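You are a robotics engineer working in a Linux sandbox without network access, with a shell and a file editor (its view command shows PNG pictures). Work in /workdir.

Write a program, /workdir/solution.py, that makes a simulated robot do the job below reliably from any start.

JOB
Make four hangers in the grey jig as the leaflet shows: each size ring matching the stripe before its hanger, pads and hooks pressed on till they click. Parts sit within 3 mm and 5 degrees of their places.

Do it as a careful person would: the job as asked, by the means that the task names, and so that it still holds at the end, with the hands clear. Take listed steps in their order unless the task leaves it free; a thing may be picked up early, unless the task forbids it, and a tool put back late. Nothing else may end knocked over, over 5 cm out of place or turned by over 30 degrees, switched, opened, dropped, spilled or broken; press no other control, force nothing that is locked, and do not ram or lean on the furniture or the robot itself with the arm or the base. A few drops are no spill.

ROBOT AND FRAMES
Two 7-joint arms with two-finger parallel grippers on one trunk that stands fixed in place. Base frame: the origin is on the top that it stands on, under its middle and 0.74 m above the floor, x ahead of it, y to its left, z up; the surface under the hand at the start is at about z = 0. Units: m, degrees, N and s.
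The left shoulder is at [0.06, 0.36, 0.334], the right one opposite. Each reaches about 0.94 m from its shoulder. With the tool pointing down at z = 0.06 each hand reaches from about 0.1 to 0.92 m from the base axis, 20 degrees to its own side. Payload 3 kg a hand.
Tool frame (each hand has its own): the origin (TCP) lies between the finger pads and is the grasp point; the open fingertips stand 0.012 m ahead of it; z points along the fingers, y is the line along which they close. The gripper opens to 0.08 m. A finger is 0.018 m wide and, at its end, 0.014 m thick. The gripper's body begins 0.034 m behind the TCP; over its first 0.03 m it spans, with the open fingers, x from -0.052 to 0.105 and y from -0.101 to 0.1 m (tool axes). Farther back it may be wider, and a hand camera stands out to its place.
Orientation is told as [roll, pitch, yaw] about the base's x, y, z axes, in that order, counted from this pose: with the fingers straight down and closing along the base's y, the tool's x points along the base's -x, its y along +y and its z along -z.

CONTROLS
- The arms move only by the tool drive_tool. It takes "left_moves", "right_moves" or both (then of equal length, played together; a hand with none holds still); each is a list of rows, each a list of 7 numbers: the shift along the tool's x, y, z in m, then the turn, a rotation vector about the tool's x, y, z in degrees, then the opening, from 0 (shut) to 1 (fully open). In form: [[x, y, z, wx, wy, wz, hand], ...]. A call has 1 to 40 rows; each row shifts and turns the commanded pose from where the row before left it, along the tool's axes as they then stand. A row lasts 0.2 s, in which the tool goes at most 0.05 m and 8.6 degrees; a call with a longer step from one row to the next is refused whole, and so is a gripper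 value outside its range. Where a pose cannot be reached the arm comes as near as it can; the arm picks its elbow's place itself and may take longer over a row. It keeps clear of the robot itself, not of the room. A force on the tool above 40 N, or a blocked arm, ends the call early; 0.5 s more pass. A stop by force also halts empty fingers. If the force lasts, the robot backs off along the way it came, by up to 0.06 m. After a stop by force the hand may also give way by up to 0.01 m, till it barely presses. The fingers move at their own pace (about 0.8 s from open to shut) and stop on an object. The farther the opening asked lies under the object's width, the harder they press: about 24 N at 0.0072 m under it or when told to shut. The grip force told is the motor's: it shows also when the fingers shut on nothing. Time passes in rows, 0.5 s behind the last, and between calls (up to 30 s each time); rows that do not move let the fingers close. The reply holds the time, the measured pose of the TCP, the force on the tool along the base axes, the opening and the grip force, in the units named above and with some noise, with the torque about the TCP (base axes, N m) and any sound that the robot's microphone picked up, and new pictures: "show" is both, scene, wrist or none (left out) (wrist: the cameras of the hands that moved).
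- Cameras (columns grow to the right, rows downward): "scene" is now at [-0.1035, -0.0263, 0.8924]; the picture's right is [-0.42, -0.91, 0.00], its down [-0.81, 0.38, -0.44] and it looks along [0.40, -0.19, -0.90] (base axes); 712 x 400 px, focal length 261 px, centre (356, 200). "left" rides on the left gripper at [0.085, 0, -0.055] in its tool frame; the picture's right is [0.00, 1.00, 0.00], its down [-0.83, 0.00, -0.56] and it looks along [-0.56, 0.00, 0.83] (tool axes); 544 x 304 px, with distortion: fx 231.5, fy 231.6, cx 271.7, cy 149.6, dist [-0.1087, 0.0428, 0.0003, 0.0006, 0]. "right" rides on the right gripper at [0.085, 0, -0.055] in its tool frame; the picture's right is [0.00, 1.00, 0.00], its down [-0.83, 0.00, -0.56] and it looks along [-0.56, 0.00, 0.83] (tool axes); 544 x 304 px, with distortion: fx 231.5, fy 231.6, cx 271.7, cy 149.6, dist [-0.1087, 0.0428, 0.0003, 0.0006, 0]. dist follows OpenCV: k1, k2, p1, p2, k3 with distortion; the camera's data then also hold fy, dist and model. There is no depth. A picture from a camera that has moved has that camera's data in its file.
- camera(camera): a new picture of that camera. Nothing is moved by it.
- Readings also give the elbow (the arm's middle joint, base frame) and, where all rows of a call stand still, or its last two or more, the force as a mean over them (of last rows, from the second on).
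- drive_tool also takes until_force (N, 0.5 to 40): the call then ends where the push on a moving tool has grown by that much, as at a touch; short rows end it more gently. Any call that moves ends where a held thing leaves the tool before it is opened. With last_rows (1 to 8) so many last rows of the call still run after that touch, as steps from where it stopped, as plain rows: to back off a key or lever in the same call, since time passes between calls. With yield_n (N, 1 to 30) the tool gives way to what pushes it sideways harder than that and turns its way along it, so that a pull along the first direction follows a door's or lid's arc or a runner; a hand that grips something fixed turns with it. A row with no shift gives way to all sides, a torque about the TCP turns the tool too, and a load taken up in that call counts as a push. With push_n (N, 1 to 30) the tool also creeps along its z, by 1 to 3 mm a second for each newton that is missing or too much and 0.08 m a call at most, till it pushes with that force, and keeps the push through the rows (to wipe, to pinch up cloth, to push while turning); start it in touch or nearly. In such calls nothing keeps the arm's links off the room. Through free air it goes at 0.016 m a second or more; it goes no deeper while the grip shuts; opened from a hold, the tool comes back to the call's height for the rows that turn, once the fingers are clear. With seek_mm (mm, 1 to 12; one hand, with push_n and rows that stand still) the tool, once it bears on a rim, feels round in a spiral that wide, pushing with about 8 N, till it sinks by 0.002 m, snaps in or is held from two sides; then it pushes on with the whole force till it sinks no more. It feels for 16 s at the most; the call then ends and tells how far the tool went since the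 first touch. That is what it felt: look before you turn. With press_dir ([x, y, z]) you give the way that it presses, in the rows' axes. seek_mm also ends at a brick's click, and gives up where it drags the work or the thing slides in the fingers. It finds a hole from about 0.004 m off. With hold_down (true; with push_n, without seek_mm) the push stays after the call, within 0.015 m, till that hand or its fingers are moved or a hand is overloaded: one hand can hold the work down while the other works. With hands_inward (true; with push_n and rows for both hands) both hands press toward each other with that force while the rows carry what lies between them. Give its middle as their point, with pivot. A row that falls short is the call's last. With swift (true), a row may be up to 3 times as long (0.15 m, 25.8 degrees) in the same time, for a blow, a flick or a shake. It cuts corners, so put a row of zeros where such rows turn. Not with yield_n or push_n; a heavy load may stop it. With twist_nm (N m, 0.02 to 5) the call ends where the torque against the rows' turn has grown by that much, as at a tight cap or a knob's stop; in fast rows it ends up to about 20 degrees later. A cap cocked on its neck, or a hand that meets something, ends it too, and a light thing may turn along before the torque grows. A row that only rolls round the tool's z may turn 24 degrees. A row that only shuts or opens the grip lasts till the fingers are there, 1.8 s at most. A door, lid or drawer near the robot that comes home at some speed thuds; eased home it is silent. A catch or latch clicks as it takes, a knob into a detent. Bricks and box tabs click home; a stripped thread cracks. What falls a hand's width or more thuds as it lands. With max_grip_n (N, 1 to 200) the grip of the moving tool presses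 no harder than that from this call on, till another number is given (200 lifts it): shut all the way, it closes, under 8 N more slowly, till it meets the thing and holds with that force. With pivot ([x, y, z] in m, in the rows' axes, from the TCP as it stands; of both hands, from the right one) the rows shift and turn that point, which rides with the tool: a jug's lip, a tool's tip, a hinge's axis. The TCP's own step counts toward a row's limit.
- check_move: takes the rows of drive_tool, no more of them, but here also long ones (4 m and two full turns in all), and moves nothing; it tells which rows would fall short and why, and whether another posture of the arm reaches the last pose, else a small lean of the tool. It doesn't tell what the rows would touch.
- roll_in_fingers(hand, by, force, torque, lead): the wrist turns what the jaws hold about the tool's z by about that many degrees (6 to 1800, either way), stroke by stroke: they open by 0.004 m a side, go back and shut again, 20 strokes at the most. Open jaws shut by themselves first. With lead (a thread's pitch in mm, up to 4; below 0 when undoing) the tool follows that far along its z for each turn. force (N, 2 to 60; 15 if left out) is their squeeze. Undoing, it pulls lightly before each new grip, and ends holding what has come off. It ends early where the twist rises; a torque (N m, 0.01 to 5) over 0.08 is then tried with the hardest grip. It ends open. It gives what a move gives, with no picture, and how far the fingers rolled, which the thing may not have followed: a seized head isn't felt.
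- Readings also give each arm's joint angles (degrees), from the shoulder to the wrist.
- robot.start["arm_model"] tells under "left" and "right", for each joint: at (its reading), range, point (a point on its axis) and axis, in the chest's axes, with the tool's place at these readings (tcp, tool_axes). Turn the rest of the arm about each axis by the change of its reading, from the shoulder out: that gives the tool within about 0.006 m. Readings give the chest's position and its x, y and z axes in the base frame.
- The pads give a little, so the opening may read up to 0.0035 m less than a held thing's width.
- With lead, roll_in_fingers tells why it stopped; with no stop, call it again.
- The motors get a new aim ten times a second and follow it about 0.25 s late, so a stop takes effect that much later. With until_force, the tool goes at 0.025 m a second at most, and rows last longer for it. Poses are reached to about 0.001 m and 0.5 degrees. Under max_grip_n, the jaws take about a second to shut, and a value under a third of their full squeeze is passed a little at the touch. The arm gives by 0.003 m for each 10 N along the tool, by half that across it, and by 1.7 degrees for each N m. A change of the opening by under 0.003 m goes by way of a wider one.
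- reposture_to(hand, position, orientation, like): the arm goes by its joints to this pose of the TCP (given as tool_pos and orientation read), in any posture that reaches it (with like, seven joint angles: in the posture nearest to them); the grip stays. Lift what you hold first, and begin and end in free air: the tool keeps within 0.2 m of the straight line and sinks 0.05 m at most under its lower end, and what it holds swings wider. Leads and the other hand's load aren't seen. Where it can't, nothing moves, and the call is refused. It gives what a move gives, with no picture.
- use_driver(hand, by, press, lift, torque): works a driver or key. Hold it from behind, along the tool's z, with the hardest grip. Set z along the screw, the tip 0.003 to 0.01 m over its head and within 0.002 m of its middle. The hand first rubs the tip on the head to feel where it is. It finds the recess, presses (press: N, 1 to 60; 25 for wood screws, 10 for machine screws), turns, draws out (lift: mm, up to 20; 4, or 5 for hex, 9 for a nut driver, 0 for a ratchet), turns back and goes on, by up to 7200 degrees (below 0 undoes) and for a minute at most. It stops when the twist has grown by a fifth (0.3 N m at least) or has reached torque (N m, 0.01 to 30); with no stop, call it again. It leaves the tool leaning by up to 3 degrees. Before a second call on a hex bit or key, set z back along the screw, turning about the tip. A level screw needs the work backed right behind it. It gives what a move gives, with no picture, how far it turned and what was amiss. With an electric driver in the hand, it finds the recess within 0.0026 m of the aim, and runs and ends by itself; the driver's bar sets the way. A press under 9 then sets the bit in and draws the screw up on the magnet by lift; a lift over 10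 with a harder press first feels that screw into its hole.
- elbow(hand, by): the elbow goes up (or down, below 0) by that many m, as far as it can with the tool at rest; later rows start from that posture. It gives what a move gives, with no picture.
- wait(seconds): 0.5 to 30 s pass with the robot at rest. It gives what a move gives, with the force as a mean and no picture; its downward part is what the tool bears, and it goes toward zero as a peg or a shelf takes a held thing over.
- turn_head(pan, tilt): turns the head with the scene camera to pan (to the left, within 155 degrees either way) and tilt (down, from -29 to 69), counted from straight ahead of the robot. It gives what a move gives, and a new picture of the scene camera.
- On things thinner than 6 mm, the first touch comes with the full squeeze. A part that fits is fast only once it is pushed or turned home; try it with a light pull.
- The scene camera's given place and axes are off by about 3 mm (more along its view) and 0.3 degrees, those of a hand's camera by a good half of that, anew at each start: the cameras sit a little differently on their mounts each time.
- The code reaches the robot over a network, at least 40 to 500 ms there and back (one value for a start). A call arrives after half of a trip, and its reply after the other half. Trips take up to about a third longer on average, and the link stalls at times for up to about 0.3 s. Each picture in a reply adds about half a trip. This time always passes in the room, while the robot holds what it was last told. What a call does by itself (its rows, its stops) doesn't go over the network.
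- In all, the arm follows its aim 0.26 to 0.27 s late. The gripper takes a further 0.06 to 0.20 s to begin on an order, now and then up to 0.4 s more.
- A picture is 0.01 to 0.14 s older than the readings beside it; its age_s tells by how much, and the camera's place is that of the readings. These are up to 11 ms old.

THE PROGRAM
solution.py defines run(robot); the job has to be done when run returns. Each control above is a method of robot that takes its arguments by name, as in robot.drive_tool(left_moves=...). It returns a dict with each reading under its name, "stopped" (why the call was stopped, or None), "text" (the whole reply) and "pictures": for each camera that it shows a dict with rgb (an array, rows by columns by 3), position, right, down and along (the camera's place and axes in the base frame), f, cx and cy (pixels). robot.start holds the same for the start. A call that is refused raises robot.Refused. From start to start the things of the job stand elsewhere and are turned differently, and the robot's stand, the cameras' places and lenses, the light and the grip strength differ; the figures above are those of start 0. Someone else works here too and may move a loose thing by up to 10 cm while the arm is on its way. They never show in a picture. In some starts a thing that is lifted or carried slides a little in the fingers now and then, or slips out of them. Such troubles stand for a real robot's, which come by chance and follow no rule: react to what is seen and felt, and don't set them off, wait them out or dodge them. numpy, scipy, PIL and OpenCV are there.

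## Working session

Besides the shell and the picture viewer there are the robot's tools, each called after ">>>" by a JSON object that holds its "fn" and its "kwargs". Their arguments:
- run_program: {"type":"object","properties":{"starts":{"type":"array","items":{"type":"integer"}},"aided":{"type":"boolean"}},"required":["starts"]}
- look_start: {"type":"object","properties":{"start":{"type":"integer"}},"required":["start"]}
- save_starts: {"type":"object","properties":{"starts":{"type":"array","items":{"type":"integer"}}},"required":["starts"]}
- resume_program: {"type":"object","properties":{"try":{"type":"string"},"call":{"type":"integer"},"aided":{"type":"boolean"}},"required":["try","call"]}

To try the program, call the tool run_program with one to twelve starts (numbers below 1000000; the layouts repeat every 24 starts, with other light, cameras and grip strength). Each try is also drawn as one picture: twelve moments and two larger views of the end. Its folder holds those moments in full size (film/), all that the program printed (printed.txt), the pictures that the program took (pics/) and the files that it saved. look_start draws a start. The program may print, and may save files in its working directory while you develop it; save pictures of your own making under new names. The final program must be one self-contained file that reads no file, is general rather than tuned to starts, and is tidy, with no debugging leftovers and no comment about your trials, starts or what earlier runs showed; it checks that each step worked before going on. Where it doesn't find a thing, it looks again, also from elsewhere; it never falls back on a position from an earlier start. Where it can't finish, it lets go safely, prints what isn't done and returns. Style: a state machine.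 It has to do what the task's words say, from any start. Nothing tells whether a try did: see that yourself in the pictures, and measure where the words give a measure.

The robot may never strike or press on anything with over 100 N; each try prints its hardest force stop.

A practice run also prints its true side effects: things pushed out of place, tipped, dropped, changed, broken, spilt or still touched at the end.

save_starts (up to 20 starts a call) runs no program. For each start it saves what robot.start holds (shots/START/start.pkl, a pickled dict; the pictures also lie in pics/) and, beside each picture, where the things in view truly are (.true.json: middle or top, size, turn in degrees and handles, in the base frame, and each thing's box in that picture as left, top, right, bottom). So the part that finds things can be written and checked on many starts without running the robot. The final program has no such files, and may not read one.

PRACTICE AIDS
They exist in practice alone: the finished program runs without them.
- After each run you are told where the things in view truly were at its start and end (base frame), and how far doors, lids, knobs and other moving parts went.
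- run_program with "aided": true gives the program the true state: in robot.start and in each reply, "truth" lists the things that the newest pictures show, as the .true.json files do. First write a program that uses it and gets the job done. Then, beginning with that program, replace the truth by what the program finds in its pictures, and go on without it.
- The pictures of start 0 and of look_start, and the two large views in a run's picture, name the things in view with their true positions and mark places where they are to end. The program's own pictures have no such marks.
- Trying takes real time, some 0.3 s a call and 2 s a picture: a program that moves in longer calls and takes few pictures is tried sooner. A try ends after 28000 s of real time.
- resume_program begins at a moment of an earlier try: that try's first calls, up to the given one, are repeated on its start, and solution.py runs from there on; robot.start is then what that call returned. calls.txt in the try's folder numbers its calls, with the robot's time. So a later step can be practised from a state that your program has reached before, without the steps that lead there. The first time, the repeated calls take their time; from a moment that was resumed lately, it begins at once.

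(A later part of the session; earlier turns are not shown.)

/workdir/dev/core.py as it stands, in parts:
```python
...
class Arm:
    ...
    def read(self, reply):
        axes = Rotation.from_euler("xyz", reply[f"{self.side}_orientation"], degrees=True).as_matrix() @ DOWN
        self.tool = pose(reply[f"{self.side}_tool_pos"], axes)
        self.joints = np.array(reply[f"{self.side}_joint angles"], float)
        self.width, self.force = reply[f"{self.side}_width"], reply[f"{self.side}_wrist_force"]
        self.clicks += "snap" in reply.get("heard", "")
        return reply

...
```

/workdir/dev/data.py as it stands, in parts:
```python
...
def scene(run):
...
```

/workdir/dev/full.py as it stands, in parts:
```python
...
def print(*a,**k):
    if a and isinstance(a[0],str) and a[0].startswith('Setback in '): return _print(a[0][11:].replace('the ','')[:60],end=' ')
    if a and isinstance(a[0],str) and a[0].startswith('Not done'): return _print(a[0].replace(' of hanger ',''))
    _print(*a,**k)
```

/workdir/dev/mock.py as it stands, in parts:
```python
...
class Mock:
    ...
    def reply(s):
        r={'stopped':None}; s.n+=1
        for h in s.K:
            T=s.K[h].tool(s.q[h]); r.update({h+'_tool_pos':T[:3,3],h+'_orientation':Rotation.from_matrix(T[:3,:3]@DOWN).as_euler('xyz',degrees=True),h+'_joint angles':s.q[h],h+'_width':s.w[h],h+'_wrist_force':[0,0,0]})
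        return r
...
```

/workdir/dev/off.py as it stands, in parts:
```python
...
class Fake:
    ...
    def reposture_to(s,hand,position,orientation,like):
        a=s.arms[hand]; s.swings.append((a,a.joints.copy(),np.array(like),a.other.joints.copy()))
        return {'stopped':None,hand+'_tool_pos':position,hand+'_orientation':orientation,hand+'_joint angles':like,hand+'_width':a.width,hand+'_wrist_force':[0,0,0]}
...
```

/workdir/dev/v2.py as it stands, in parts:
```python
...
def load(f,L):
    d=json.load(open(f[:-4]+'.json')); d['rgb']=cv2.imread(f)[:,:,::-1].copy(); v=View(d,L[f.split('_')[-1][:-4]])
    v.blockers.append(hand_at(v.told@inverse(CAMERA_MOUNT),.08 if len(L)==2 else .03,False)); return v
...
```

```bash
cd /workdir; sed -n 1490,1600p solution.py; sed -n 2335,2380p solution.py; tail -60 solution.py
```

```text
        return []

    def route(self, goal, over_table=False, winding=False):
        """The shortest list of postures that leads to a goal through free air, or None."""
        if self.is_clear(sweep(self.joints, goal), over_table):
            return [goal]
        bends = (self.detour(goal) or self.detour(PARKED)) if winding else []
        nodes = np.array([self.joints, goal] + self.waypoints(goal) + bends)
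        effort = 50 + abs(nodes[:, None] - nodes).max(2) + 0.2 * abs(nodes[:, None] - nodes).sum(2)
        queue, reached = [(0, 0, [0])], set()
        while queue:
            _, spent, trail = heapq.heappop(queue)
            last = trail[-1]
            if last in reached or len(trail) > 1 and not self.is_clear(sweep(*nodes[trail[-2:]]), over_table):
                continue
            if last == 1:
                return list(nodes[trail[1:]])
            reached.add(last)
            for node in set(range(len(nodes))) - reached:
                total = spent + effort[last, node]
                heapq.heappush(queue, (total + effort[node, 1] * (node != 1), total, trail + [node]))
        return None

    # Moving.

    def bar(self, posture, why):
        """Keeps later plans away from a posture that turned out to be of no use."""
        self.barred.append(posture)
        return Trouble(f"the {self.side} arm {why}")

    def travel(self, goal):
        """Goes to a posture through free air. A held part stays above the table where that is possible.

        A leg that the robot does not take is halved. As a leg may end in another posture than was asked for,
        each is checked from where the arm really is. The journey ends early if a held part slips.
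        """
        legs = [goal] * (abs(goal - self.joints).max() > 0.3).item()
        for count in range(40):
            if not legs or self.grip_has_changed:
                return
            if count == 0 or not self.is_clear(sweep(self.joints, legs[0]), leeway=2 * MM):
                legs = ((self.held and self.route(goal, over_table=True))
                        or self.route(goal) or self.route(goal, winding=True))
            if not legs:
                break
            short = abs(legs[0] - self.joints).max() < 25
            if (short or self.is_direct(legs[0])) and self.swing(legs[0]) or short and self.slide(legs[0]):
                legs.pop(0)
            elif short:
                break
            else:
                legs.insert(0, (self.joints + legs[0]) / 2)
        raise self.bar(goal, "has no free path")

    def is_direct(self, goal):
        """Whether a move by the joints keeps the tool near the straight line, and does not tip a held part about."""
        tools = self.kinematics.frames(np.linspace(self.joints, goal, 20))[:, 7]
        places, ups = tools[:, :3, 3], tools[:, 2, :3]
        return (norm(places - np.linspace(places[0], places[-1], 20)).max() < 0.17
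                and places[:, 2].min() > places[[0, -1], 2].min() - 0.04
                and not (self.held and norm(ups - np.linspace(ups[0], ups[-1], 20)).max() > 0.15))

    def swing(self, goal):
        """A move by the joints. Returns whether the robot took it."""
        tool = self.kinematics.tool(goal)
        angles = Rotation.from_matrix(tool[:3, :3] @ DOWN).as_euler("xyz", degrees=True)
        try:
            reply = self.read(self.robot.reposture_to(hand=self.side, position=tool[:3, 3].tolist(),
                                                      orientation=angles.tolist(), like=goal.tolist()))
        except self.robot.Refused:
            return False
        if reply["stopped"]:
            raise Trouble(reply["stopped"])
        return True

    def slide(self, goal):
        """A straight move in place of a short one by the joints. Returns whether it could be made."""
        frames = [self.kinematics.tool(goal)]
        path = self.kinematics.follow(self.joints, frames)
        possible = path is not None and self.is_clear(path) and self.can_glide(frames)
        if possible:
            self.glide(frames)
        return possible

    def park(self):
        if abs(self.joints - PARKED).max() > 5:
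            self.travel(PARKED)

    def rows(self, frames, steps):
        rows, here = [], self.tool
        for frame, step in zip(frames, np.broadcast_to(steps, len(frames))):
            shift, rotation = frame[:3, 3] - here[:3, 3], spin_of(inverse(here) @ frame)
            count = min(int(max(norm(shift) / step, np.degrees(norm(rotation)) / 8)) + 1, 40 // len(frames))
            for k in range(count):
                axes = here[:3, :3] @ spin(rotation * k / count)
                rows.append([*(shift @ axes / count), *(np.degrees(rotation) / count), self.opening / FULL_OPENING])
            here = frame
        return np.array(rows).tolist()

    def drive(self, rows, **options):
        try:
            return self.read(self.robot.drive_tool(**{f"{self.side}_moves": rows}, **options))
        except self.robot.Refused as refusal:
            raise Trouble(f"a move of the {self.side} hand was refused: {refusal}") from refusal

    def can_glide(self, frames):
        return "every row is in reach" in self.robot.check_move(**{f"{self.side}_moves": self.rows(frames, 0.03)})

    def glide(self, frames, step=0.03):
        """Straight moves through free air."""
        reply = self.drive(self.rows(frames, step))
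            return self.search if self.searches < MOST_SEARCHES else self.finish
        self.part = max(parts, key=lambda part: urgency(part) - self.setbacks_at(part))
        return self.inspect

    def inspect(self):
        self.part = self.examine(self.part)
        return self.plan_sweep if self.cornered else self.plan

    def plan_sweep(self):
        """On its way to the jig a body frees the parts that a hand could hardly get at. For the last, room is made."""
        arms, world, body = self.arms_for(self.part.middle), self.world, self.part
        movable = [part for part in world.loose_parts if part.kind != "body" and part not in self.cornered]
        stuck = self.stuck if len(self.due_seats) == 1 else []
        for parts, reaches in ((self.cornered, FULL_REACHES), (stuck, SHORT_REACHES)):
            goals = self.goals(stroke_goals, self.strokes_for(parts, world, reaches))
            if self.adopt(plan_transfer(arms, world, body, goals)):
                return self.pick
            goals = self.goals(stroke_goals, self.strokes_for(stuck, world.without(*movable), reaches))
            if self.turn_to(in_the_way(arms, world, body, goals, movable)):
                return self.inspect
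        return self.plan

    def plan(self):
        """Straight into a seat if that can be done. Else the part, or what is in its way, first goes to a free spot."""
        arms, world, part = self.arms_for(self.part.middle), self.world, self.part
        movable = world.without(part).loose_parts
        for ends, goals in ((2, self.goals(seat_goals, self.seats_for(part))),
                            (1, self.goals(spot_goals, world.free_spots(part)))):
            if self.adopt(plan_transfer(arms, world, part, goals)):
                return self.pick
            if self.turn_to(in_the_way(arms, world, part, goals, movable, ends)):
                return self.inspect
        if world.is_trapped(part):
            return self.plan_lift_out
        raise Trouble(f"there is no way to take the {part.kind}")

    def plan_lift_out(self):
        """A hanger that shuts the chosen part in goes to the rack, if need be from under that part.

        Its seat is due again once the part is out.
        """
        trapped = self.part
        apart = {seat: abs(to_local(seat.frame, trapped.middle)[1])
                 for seat in self.seats if seat.kind == "body" and seat.part}
        beside = sorted((seat for seat in apart if apart[seat] < 0.055 + trapped.shape.radius), key=apart.get)
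        for ignored, seat in itertools.product(([], [trapped]), beside):
        return self.choose

    def recover(self):
        """Brings the hands back to free air, and takes note if a part has been lost from one."""
        arm, part = self.arm, self.part
        if arm and arm.held:
            arm.read(self.robot.wait(seconds=2))
        if arm and arm.held and arm.width < 0.002:
            part.frame = arm.tool @ arm.hold
            at_goal = norm((part.frame - self.goal)[:2, 3]) < 0.005
            part.frame, part.certainty = self.goal if at_goal else settled(part, self.world).frame, 0
            arm.let_go(self.placing.opening)
        for hand in self.arms:
            hand.withdraw()
        if arm and arm.held:
            return self.replan
        if part in self.world.parts and not part.fitted and self.setbacks_at(part) < 2:
            return self.inspect
        return self.choose if self.seats else self.survey

    def replan(self):
        """A new goal for a part that is still held: its seat by another way, or a place where it can be taken anew."""
        arm, part = self.arm, self.part
        self.check_hold()
        grasp = self.grasp = replace(self.grasp, tool=arm.tool, frame=arm.tool @ arm.hold)
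        hopeful = (part.kind == "body" or arm.is_barred(self.placing.posture)) and self.setbacks_at(part) < 3
        choices = [stroke_goals(part, grasp, self.strokes_for(self.cornered, self.world)),
                   seat_goals(part, grasp, self.seats_for(part)) if hopeful else [],
                   spot_goals(part, grasp, self.world.free_spots(part))]
        placings = (plan_placing(arm, self.world, part, grasp, goals, arm.joints) for goals in choices)
        self.placing = next(filter(None, placings), self.picking)
        if not arm.is_barred(self.placing.posture):
            return self.carry
        arm.put_down()
        return self.inspect

    def final_check(self):
        """Looks at the finished hangers from three sides. All their other parts are locked to the bodies."""
        views = self.check_jig()
        for seat in self.seats:
            if seat.kind == "body":
                screens = self.world.screens(seat.part.middle, seat.part)
                self.check_seat(seat, best_views(seat.part.middle, views, screens))
        return self.finish

    def finish(self):
        """Sets down what is still held, clears the hands and tells what is not done."""
        for arm in self.arms:
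            with suppress(Trouble):
                if arm.held:
                    arm.put_down()
                arm.withdraw()
                arm.park()
        undone = [seat.label for seat in self.seats if not seat.part] if self.seats else ["the jig was not found"]
        print("Not done: " + ", ".join(undone) if undone else "All four hangers are made.")


def run(robot):
    job = Job(robot)
    job.run(job.find_station)
```

```bash
cd /workdir; cat > solution.py <<'EOF'
def show(tag, reply):
    print(tag)
    truth = reply.get("truth")
    items = truth if isinstance(truth, list) else [truth]
    for item in items:
        if "pad" in str(item):
            print("  ", str(item)[:3000])


def run(robot):
    show("scene", robot.camera(camera="scene"))
    show("head", robot.turn_head(pan=0, tilt=60))
    robot.reposture_to(hand="right", position=[0.3174, -0.0604, 0.2233], orientation=[0, 0, 180])
    show("right", robot.camera(camera="right"))
EOF
```

```text
(no output)
```

>>> {"fn": "resume_program", "kwargs": {"try": "048_start342", "call": 860, "aided": true}}

```text
start 342: the program ran to its end; ended at 1607 s after 4 calls; force stops 0; side effects: none; picture: runs/049_start342/film.png
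truly, at the start (base frame, m): white hanger body middle [0.302, 0.245, 0.051], turned -90.0 degrees; yellow size ring middle [0.231, 0.403, 0.006], turned -44.0 degrees; white hanger body middle [0.346, 0.245, 0.051], turned -90.0 degrees; red size ring middle [0.213, 0.121, 0.011], turned -85.0 degrees; white hanger body middle [0.39, 0.245, 0.051], turned -90.0 degrees; green size ring middle [0.163, 0.395, 0.006], turned 68.0 degrees; white hanger body middle [0.434, 0.245, 0.051], turned -90.0 degrees; blue size ring middle [0.168, 0.045, 0.006], turned -14.0 degrees; grey shoulder pad middle [0.348, -0.369, 0.017], turned 61.0 degrees; grey shoulder pad middle [0.465, -0.541, 0.009], turned -20.0 degrees; grey shoulder pad middle [0.168, -0.34, 0.009], turned 83.0 degrees; grey shoulder pad middle [0.213, -0.25, 0.012], turned 102.0 degrees; black swivel hook middle [0.174, -0.162, 0.035], turned -72.0 degrees; grey shoulder pad middle [0.444, -0.254, 0.016], turned -8.0 degrees; grey shoulder pad middle [0.362, -0.299, 0.017], turned 92.0 degrees; grey shoulder pad middle [0.42, -0.355, 0.017], turned -3.0 degrees
truly, at the end (base frame, m): white hanger body middle [0.251, -0.06, 0.055], turned -90.0 degrees; yellow size ring middle [0.251, -0.06, 0.08], turned -63.0 degrees; white hanger body middle [0.307, -0.06, 0.055], turned -90.0 degrees; red size ring middle [0.308, -0.06, 0.08], turned -75.0 degrees; white hanger body middle [0.363, -0.06, 0.055], turned -90.0 degrees; green size ring middle [0.363, -0.059, 0.08], turned 118.0 degrees; white hanger body middle [0.419, -0.06, 0.055], turned -90.0 degrees; blue size ring middle [0.419, -0.061, 0.08], turned -4.0 degrees; grey shoulder pad middle [0.251, 0.04, 0.039], turned 90.0 degrees; grey shoulder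 pad middle [0.307, -0.16, 0.039], turned 90.0 degrees; black swivel hook middle [0.251, -0.06, 0.121], turned -90.0 degrees; grey shoulder pad middle [0.251, -0.16, 0.039], turned 90.0 degrees; grey shoulder pad middle [0.363, 0.04, 0.039], turned 90.0 degrees; black swivel hook middle [0.278, 0.033, 0.025], turned 180.0 degrees; grey shoulder pad middle [0.307, 0.04, 0.039], turned -90.0 degrees; grey shoulder pad middle [0.419, -0.16, 0.039], turned 90.0 degrees
 [0.419, -0.16, 0.039], 'size': [0.04, 0.021, 0.018], 'yaw': 90.0, 'tilt': 0, 'foot_top_z': [0.03, 0.048]}
   {'name': 'grey shoulder pad', 'centre': [0.419, 0.04, 0.039], 'size': [0.04, 0.021, 0.018], 'yaw': -90.0, 'tilt': 0, 'foot_top_z': [0.03, 0.048]}
   {'name': 'grey shoulder pad', 'centre': [0.363, -0.16, 0.039], 'size': [0.04, 0.021, 0.018], 'yaw': -90.0, 'tilt': 0, 'foot_top_z': [0.03, 0.048]}
head
   {'name': 'grey shoulder pad', 'centre': [0.251, 0.04, 0.039], 'size': [0.04, 0.021, 0.018], 'yaw': 90.0, 'tilt': 0, 'foot_top_z': [0.03, 0.048]}
   {'name': 'grey shoulder pad', 'centre': [0.307, -0.16, 0.039], 'size': [0.04, 0.021, 0.018], 'yaw': 90.0, 'tilt': 0, 'foot_top_z': [0.03, 0.048]}
   {'name': 'grey shoulder pad', 'centre': [0.251, -0.16, 0.039], 'size': [0.04, 0.021, 0.018], 'yaw': 90.0, 'tilt': 0, 'foot_top_z': [0.03, 0.048]}
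   {'name': 'grey shoulder pad', 'centre': [0.363, 0.04, 0.039], 'size': [0.04, 0.021, 0.018], 'yaw': 90.0, 'tilt': 0, 'foot_top_z': [0.03, 0.048]}
   {'name': 'grey shoulder pad', 'centre': [0.307, 0.04, 0.039], 'size': [0.04, 0.021, 0.018], 'yaw': -90.0, 'tilt': 0, 'foot_top_z': [0.03, 0.048]}
   {'name': 'grey shoulder pad', 'centre': [0.419, -0.16, 0.039], 'size': [0.04, 0.021, 0.018], 'yaw': 90.0, 'tilt': 0, 'foot_top_z': [0.03, 0.048]}
   {'name': 'grey shoulder pad', 'centre': [0.419, 0.04, 0.039], 'size': [0.04, 0.021, 0.018], 'yaw': -90.0, 'tilt': 0, 'foot_top_z': [0.03, 0.048]}
   {'name': 'grey shoulder pad', 'centre': [0.363, -0.16, 0.039], 'size': [0.04, 0.021, 0.018], 'yaw': -90.0, 'tilt': 0, 'foot_top_z': [0.03, 0.048]}
right
   {'name': 'grey shoulder pad', 'centre': [0.251, 0.04, 0.039], 'size': [0.04, 0.021, 0.018], 'yaw': 90.0, 'tilt': 0, 'foot_top_z': [0.03, 0.048]}
   {'name': 'grey shoulder pad', 'centre': [0.307, -0.16, 0.039], 'size': [0.04, 0.021, 0.018], 'yaw': 90.0, 'tilt': 0, 'foot_top_z': [0.03, 0.048]}
   {'name': 'grey shoulder pad', 'centre': [0.251, -0.16, 0.039], 'size': [0.04, 0.021, 0.018], 'yaw': 90.0, 'tilt': 0, 'foot_top_z': [0.03, 0.048]}
   {'name': 'grey shoulder pad', 'centre': [0.363, 0.04, 0.039], 'size': [0.04, 0.021, 0.018], 'yaw': 90.0, 'tilt': 0, 'foot_top_z': [0.03, 0.048]}
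   {'name': 'grey shoulder pad', 'centre': [0.307, 0.04, 0.039], 'size': [0.04, 0.021, 0.018], 'yaw': -90.0, 'tilt': 0, 'foot_top_z': [0.03, 0.048]}
   {'name': 'grey shoulder pad', 'centre': [0.419, -0.16, 0.039], 'size': [0.04, 0.021, 0.018], 'yaw': 90.0, 'tilt': 0, 'foot_top_z': [0.03, 0.048]}
```

```bash
cd /workdir; cp /tmp/final_048.py solution.py; cmp solution.py runs/048_start342/solution.py && echo restored; ls runs/049_start342 runs/049_start342/pics; tail -12 runs/049_start342/calls.txt; cat runs/048_start342/printed.txt
python - <<'EOF'
import cv2, glob, numpy as np
a=[cv2.imread(f'runs/048_start342/pics/{n}_right.png') for n in (924,926,931,933)]
b=[cv2.imread(f) for f in sorted(glob.glob('runs/049_start342/pics/*right.png'))][-1:]
s=[cv2.resize(cv2.imread(f),(544,304)) for f in sorted(glob.glob('runs/049_start342/pics/*scene.png'))][-1:]
ims=a+b+s
for im,t in zip(ims,['048 924','048 926','048 931','048 933','049 right','049 scene']):
    cv2.putText(im,t,(5,20),0,0.6,(0,0,255),2)
im=np.vstack([np.hstack(ims[i:i+2]) for i in (0,2,4)])
cv2.imwrite('/tmp/cmp342.png',cv2.resize(im,None,fx=1.5,fy=1.5,interpolation=cv2.INTER_CUBIC))
EOF
```

```text
restored
runs/049_start342:
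calls.txt
film
film.png
pics
printed.txt
solution.py

runs/049_start342/pics:
922_scene.json
922_scene.png
923_scene.json
923_scene.png
925_right.json
925_right.png
853 1587.2 s reposture_to
854 1587.3 s camera
855 1589.5 s reposture_to
856 1591.0 s reposture_to
857 1591.1 s camera
858 1597.3 s reposture_to
859 1597.4 s camera
860 1601.3 s reposture_to
861 1601.4 s camera
862 1602.7 s turn_head
863 1606.5 s reposture_to
864 1606.6 s camera
All four hangers are made.
```

View /tmp/cmp342.png

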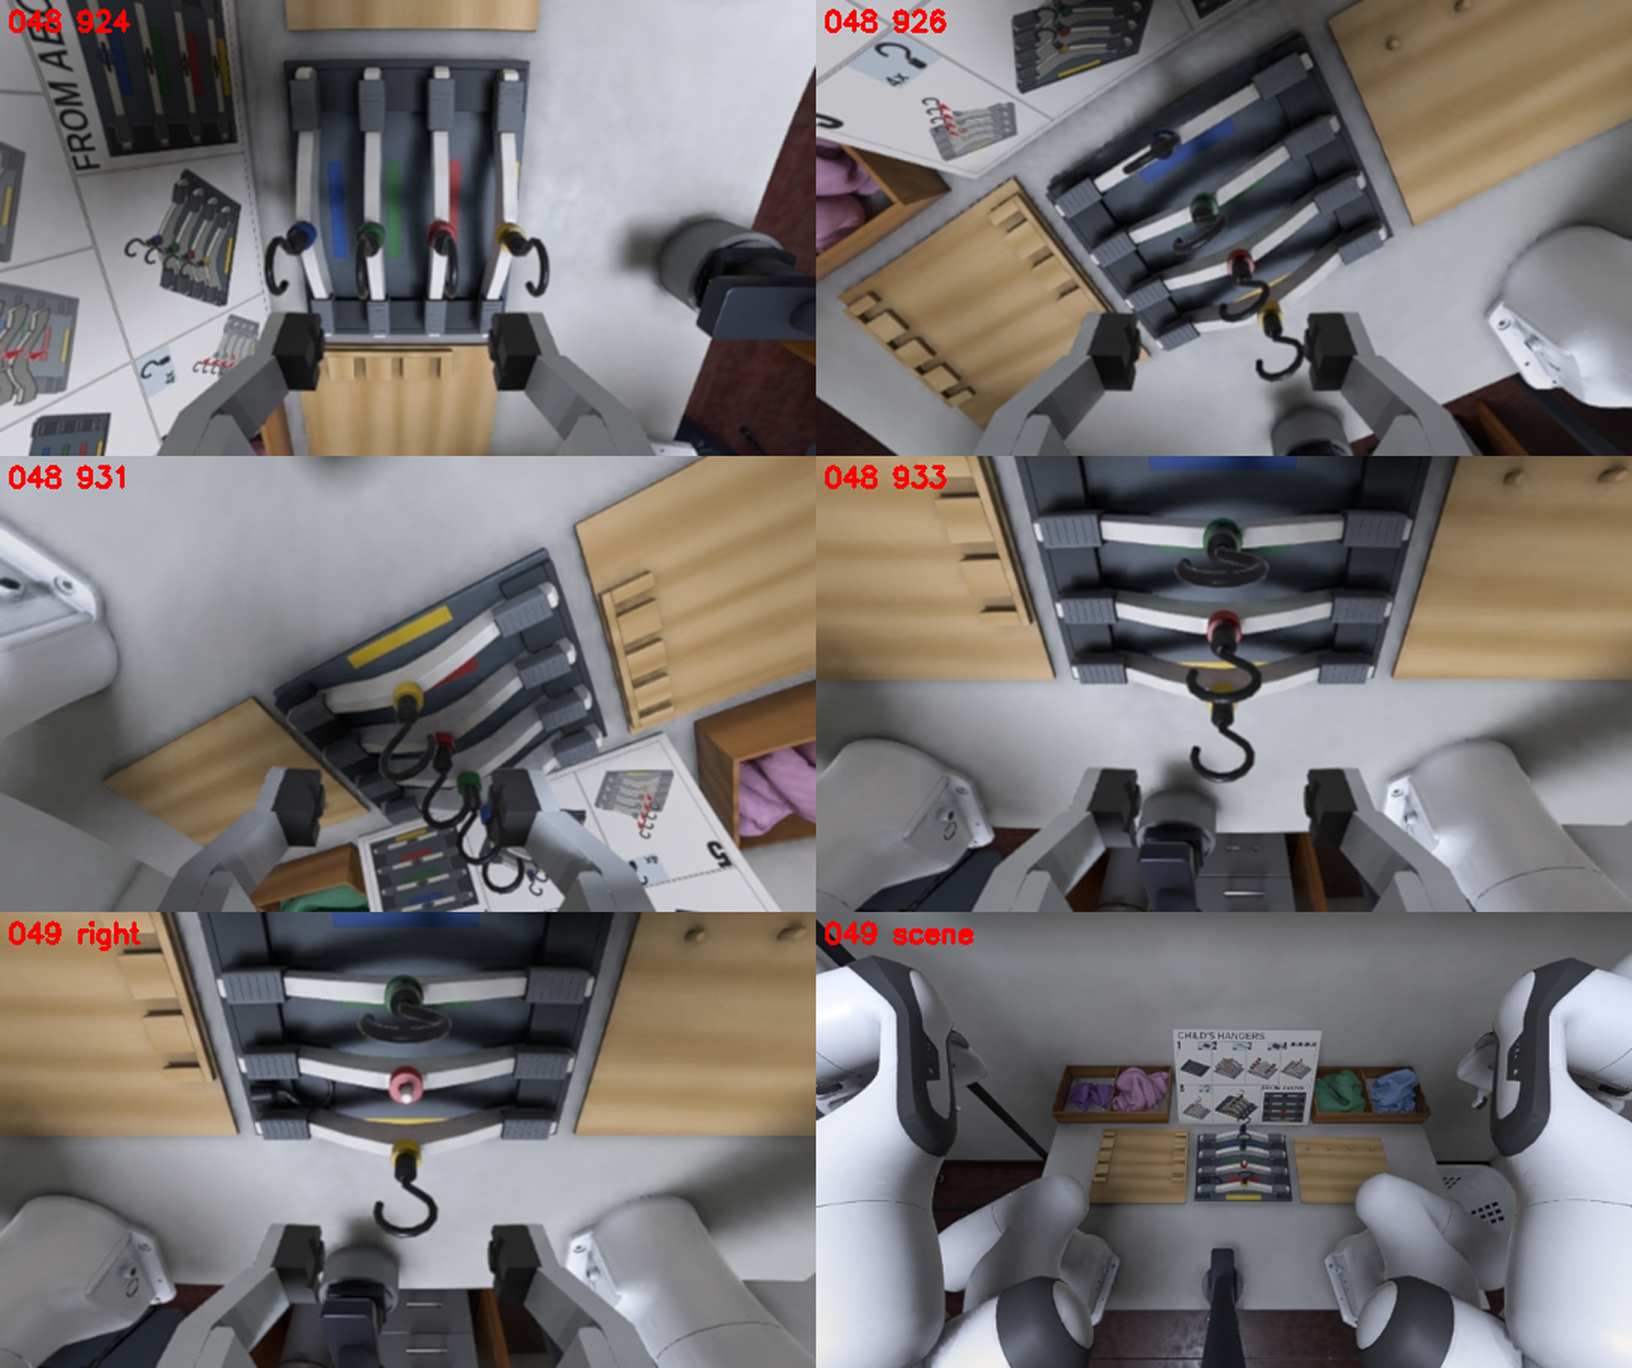

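```bash
cd /workdir; python - <<'EOF'
import re
def L(p):
    return [(int(l.split()[0]), float(l.split()[1]), ' '.join(l.split()[3:])) for l in open(p) if re.match(r'\d+ [\d.]+ s',l)]
a=L('runs/048_start342/calls.txt'); b=L('runs/049_start342/calls.txt')
prev=0
for x,y in zip(a,b):
    d=y[1]-x[1]
    if abs(d-prev)>0.45 or x[2]!=y[2]:
        print(x,y,round(d,1))
    prev=d
print([(x[0],round(y[1]-x[1],1)) for x,y in list(zip(a,b))[::50]])
EOF
python - <<'EOF'
import cv2, glob, json, numpy as np, itertools
tiles=[]
def proj(d,P):
    R=np.array([d['right'],d['down'],d['along']]); Q=(P-np.array(d['position']))@R.T
    if (Q[:,2]<0.02).any(): return None
    K=np.array([[d['f'],0,d['cx']],[0,d.get('fy',d['f']),d['cy']],[0,0,1]])
    return cv2.projectPoints(Q,np.zeros(3),np.zeros(3),K,np.array(d.get('dist',[0]*5),float))[0][:,0], Q[:,2].mean()
c=np.array([0.419,0.04,0.039]); c2=np.array([0.363,0.04,0.039])
rows=[]
for f in sorted(glob.glob('/workdir/runs/048_start342/pics/*.json')):
    if 'scene' in f or 'true' in f: continue
    d=json.load(open(f)); r=proj(d,np.array([c,c2]))
    if r is None: continue
    p,z=r
    if (p[:,0]>30).all() and (p[:,0]<514).all() and (p[:,1]>20).all() and (p[:,1]<200).all():
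        rows.append((f.split('/')[-1],round(z,3),p.round().tolist()))
for r in rows: print(r)
EOF
```

```text
(124, 250.1, 'reposture_to') (124, 250.9, 'reposture_to') 0.8
(134, 264.8, 'reposture_to') (134, 266.6, 'reposture_to') 1.8
(143, 280.1, 'reposture_to') (143, 282.8, 'reposture_to') 2.7
(161, 310.4, 'reposture_to') (161, 313.8, 'reposture_to') 3.4
(190, 361.1, 'reposture_to') (190, 364.9, 'reposture_to') 3.8
(194, 366.1, 'drive_tool') (194, 370.7, 'drive_tool') 4.6
(234, 455.1, 'reposture_to') (234, 459.3, 'reposture_to') 4.2
(237, 459.5, 'drive_tool') (237, 463.0, 'drive_tool') 3.5
(325, 626.6, 'reposture_to') (325, 629.8, 'reposture_to') 3.2
(365, 714.6, 'reposture_to') (365, 717.9, 'reposture_to') 3.3
(371, 728.0, 'reposture_to') (371, 730.3, 'reposture_to') 2.3
(381, 747.3, 'reposture_to') (381, 750.3, 'reposture_to') 3.0
(389, 760.9, 'drive_tool') (389, 764.7, 'drive_tool') 3.8
(414, 811.5, 'reposture_to') (414, 816.3, 'reposture_to') 4.8
(499, 965.1, 'reposture_to') (499, 969.4, 'reposture_to') 4.3
(500, 967.2, 'reposture_to') (500, 972.3, 'reposture_to') 5.1
(502, 968.9, 'reposture_to') (502, 974.7, 'reposture_to') 5.8
(556, 1062.7, 'reposture_to') (556, 1067.6, 'reposture_to') 4.9
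(558, 1065.6, 'reposture_to') (558, 1069.7, 'reposture_to') 4.1
(585, 1115.1, 'drive_tool') (585, 1123.4, 'drive_tool') 8.3
(611, 1158.5, 'reposture_to') (611, 1165.7, 'reposture_to') 7.2
(729, 1369.3, 'reposture_to') (729, 1376.8, 'reposture_to') 7.5
(777, 1448.3, 'drive_tool') (777, 1455.6, 'drive_tool') 7.3
(794, 1487.7, 'drive_tool') (794, 1495.7, 'drive_tool') 8.0
[(1, 0.0), (51, 0.0), (101, 0.0), (151, 2.6), (201, 4.5), (251, 3.4), (301, 3.7), (351, 4.0), (401, 3.8), (451, 4.1), (501, 5.1), (551, 5.6), (601, 8.5), (651, 6.9), (701, 6.8), (751, 7.9), (801, 8.1), (851, 8.0)]
('009_left.json', np.float64(0.184), [[410.0, 97.0], [352.0, 72.0]])
('014_left.json', np.float64(0.207), [[402.0, 189.0], [382.0, 141.0]])
('018_left.json', np.float64(0.262), [[266.0, 153.0], [242.0, 110.0]])
('034_right.json', np.float64(0.203), [[128.0, 125.0], [167.0, 176.0]])
('117_left.json', np.float64(0.113), [[382.0, 46.0], [272.0, 44.0]])
('176_left.json', np.float64(0.249), [[92.0, 56.0], [138.0, 36.0]])
('783_right.json', np.float64(0.237), [[272.0, 65.0], [218.0, 65.0]])
('786_right.json', np.float64(0.216), [[273.0, 61.0], [215.0, 61.0]])
('841_left.json', np.float64(0.207), [[391.0, 27.0], [332.0, 25.0]])
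('844_left.json', np.float64(0.188), [[402.0, 24.0], [338.0, 22.0]])
('909_right.json', np.float64(0.311), [[175.0, 131.0], [199.0, 165.0]])
('915_right.json', np.float64(0.311), [[176.0, 130.0], [200.0, 164.0]])
('926_right.json', np.float64(0.311), [[175.0, 130.0], [199.0, 164.0]])
('931_right.json', np.float64(0.324), [[385.0, 196.0], [376.0, 171.0]])
```

```bash
cd /workdir; python - <<'EOF'
import cv2, json, numpy as np
def proj(d,P):
    R=np.array([d['right'],d['down'],d['along']]); Q=(P-np.array(d['position']))@R.T
    K=np.array([[d['f'],0,d['cx']],[0,d.get('fy',d['f']),d['cy']],[0,0,1]])
    return cv2.projectPoints(Q,np.zeros(3),np.zeros(3),K,np.array(d.get('dist',[0]*5),float))[0][:,0]
S=6000
tiles=[]
for n in ('783_right','786_right','841_left','844_left','926_right','928_right'):
    f='runs/048_start342/pics/'+n
    d=json.load(open(f+'.json')); im=cv2.imread(f+'.png')
    xs=0.335+np.arange(int(0.112*S))/S; ys=0.075-np.arange(int(0.07*S))/S
    X,Y=np.meshgrid(xs,ys); P=np.stack([X,Y,np.full_like(X,0.048)],-1).reshape(-1,3)
    m=proj(d,P).reshape(*X.shape,2).astype(np.float32)
    t=cv2.remap(im,m[...,0],m[...,1],cv2.INTER_CUBIC)
    t=np.clip(255*(t/200.)**0.7,0,255).astype(np.uint8)
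    for cx in (0.363,0.419):
        for sx in (-1,1):
            for sy in (-1,1):
                p=(int((cx+sx*0.0105-0.335)*S),int((0.075-(0.04+sy*0.02))*S))
                cv2.line(t,p,(p[0]-sx*18,p[1]),(0,255,255),1); cv2.line(t,p,(p[0],p[1]+sy*18),(0,255,255),1)
    cv2.putText(t,n+' (tick = 3 mm)',(5,20),0,0.6,(0,0,255),2)
    tiles.append(t)
cv2.imwrite('/tmp/pad342.png',np.vstack([np.hstack(tiles[i:i+2]) for i in (0,2,4)]))
EOF
```

```text
(no output)
```

View /tmp/pad342.png

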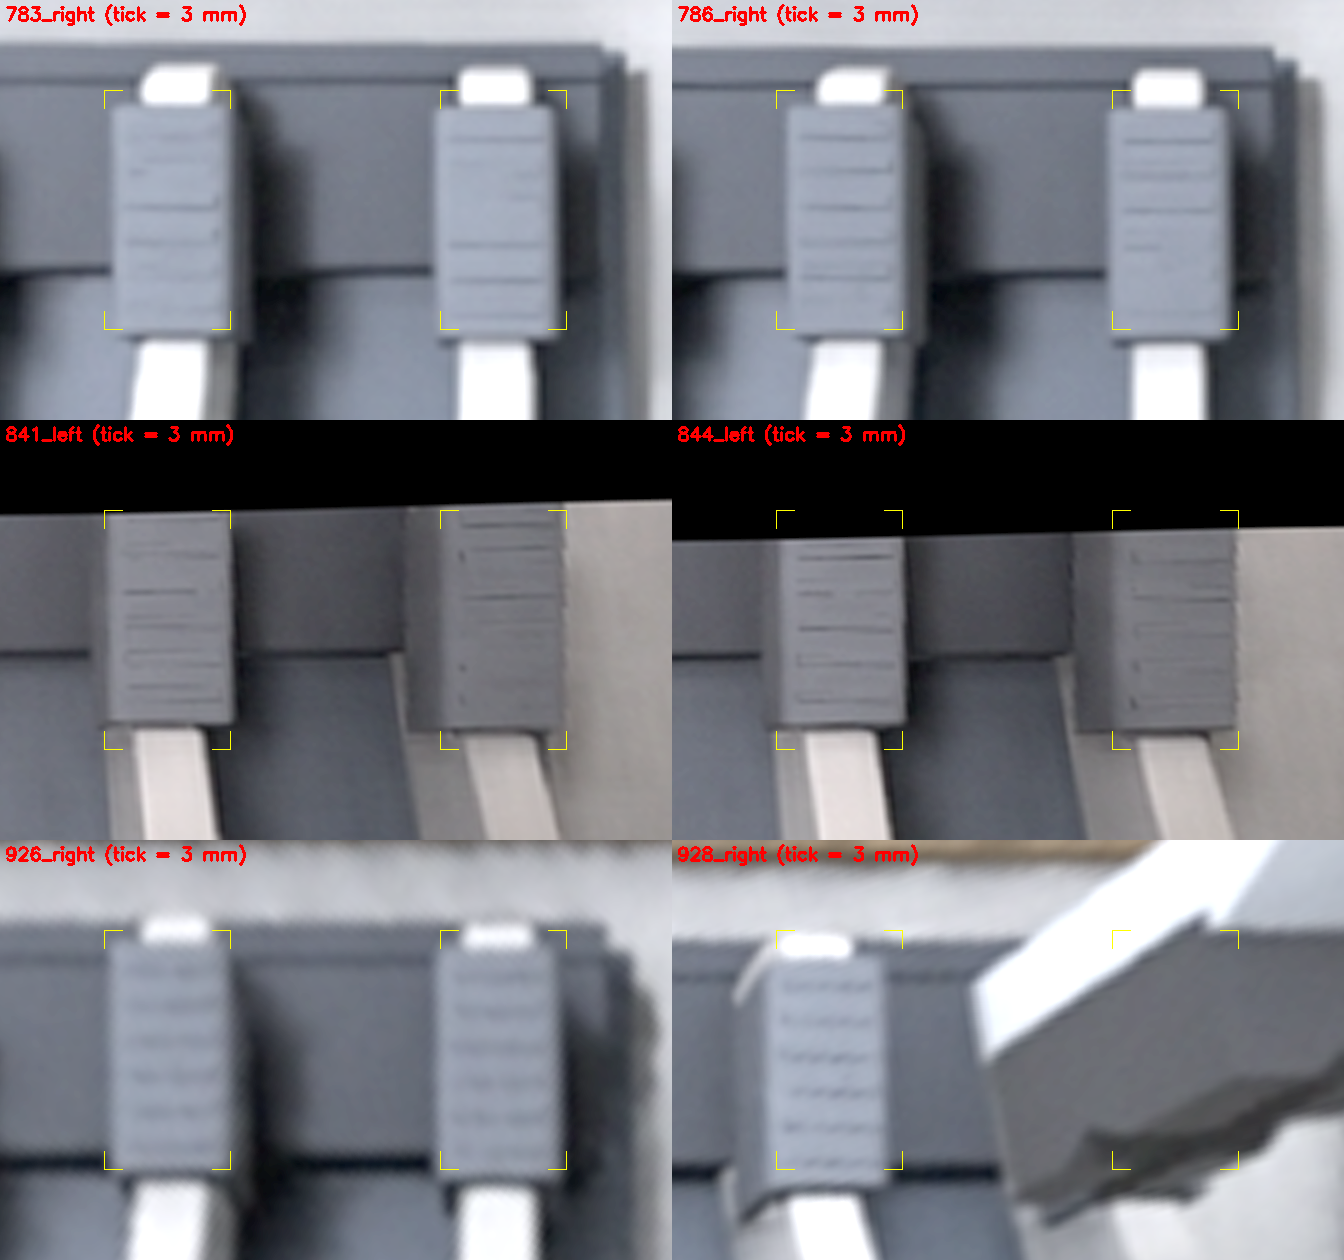

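```bash
cd /workdir; cmp solution.py runs/048_start342/solution.py && cmp solution.py runs/048_start359/solution.py && echo "solution.py is the tested version"; python -c "import ast;ast.parse(open('solution.py').read());print('parses')"; grep -nE "truth|open\(|imread|imwrite|np\.load|pickle" solution.py; wc -l solution.py
```

```text
solution.py is the tested version
parses
2560 solution.py
```

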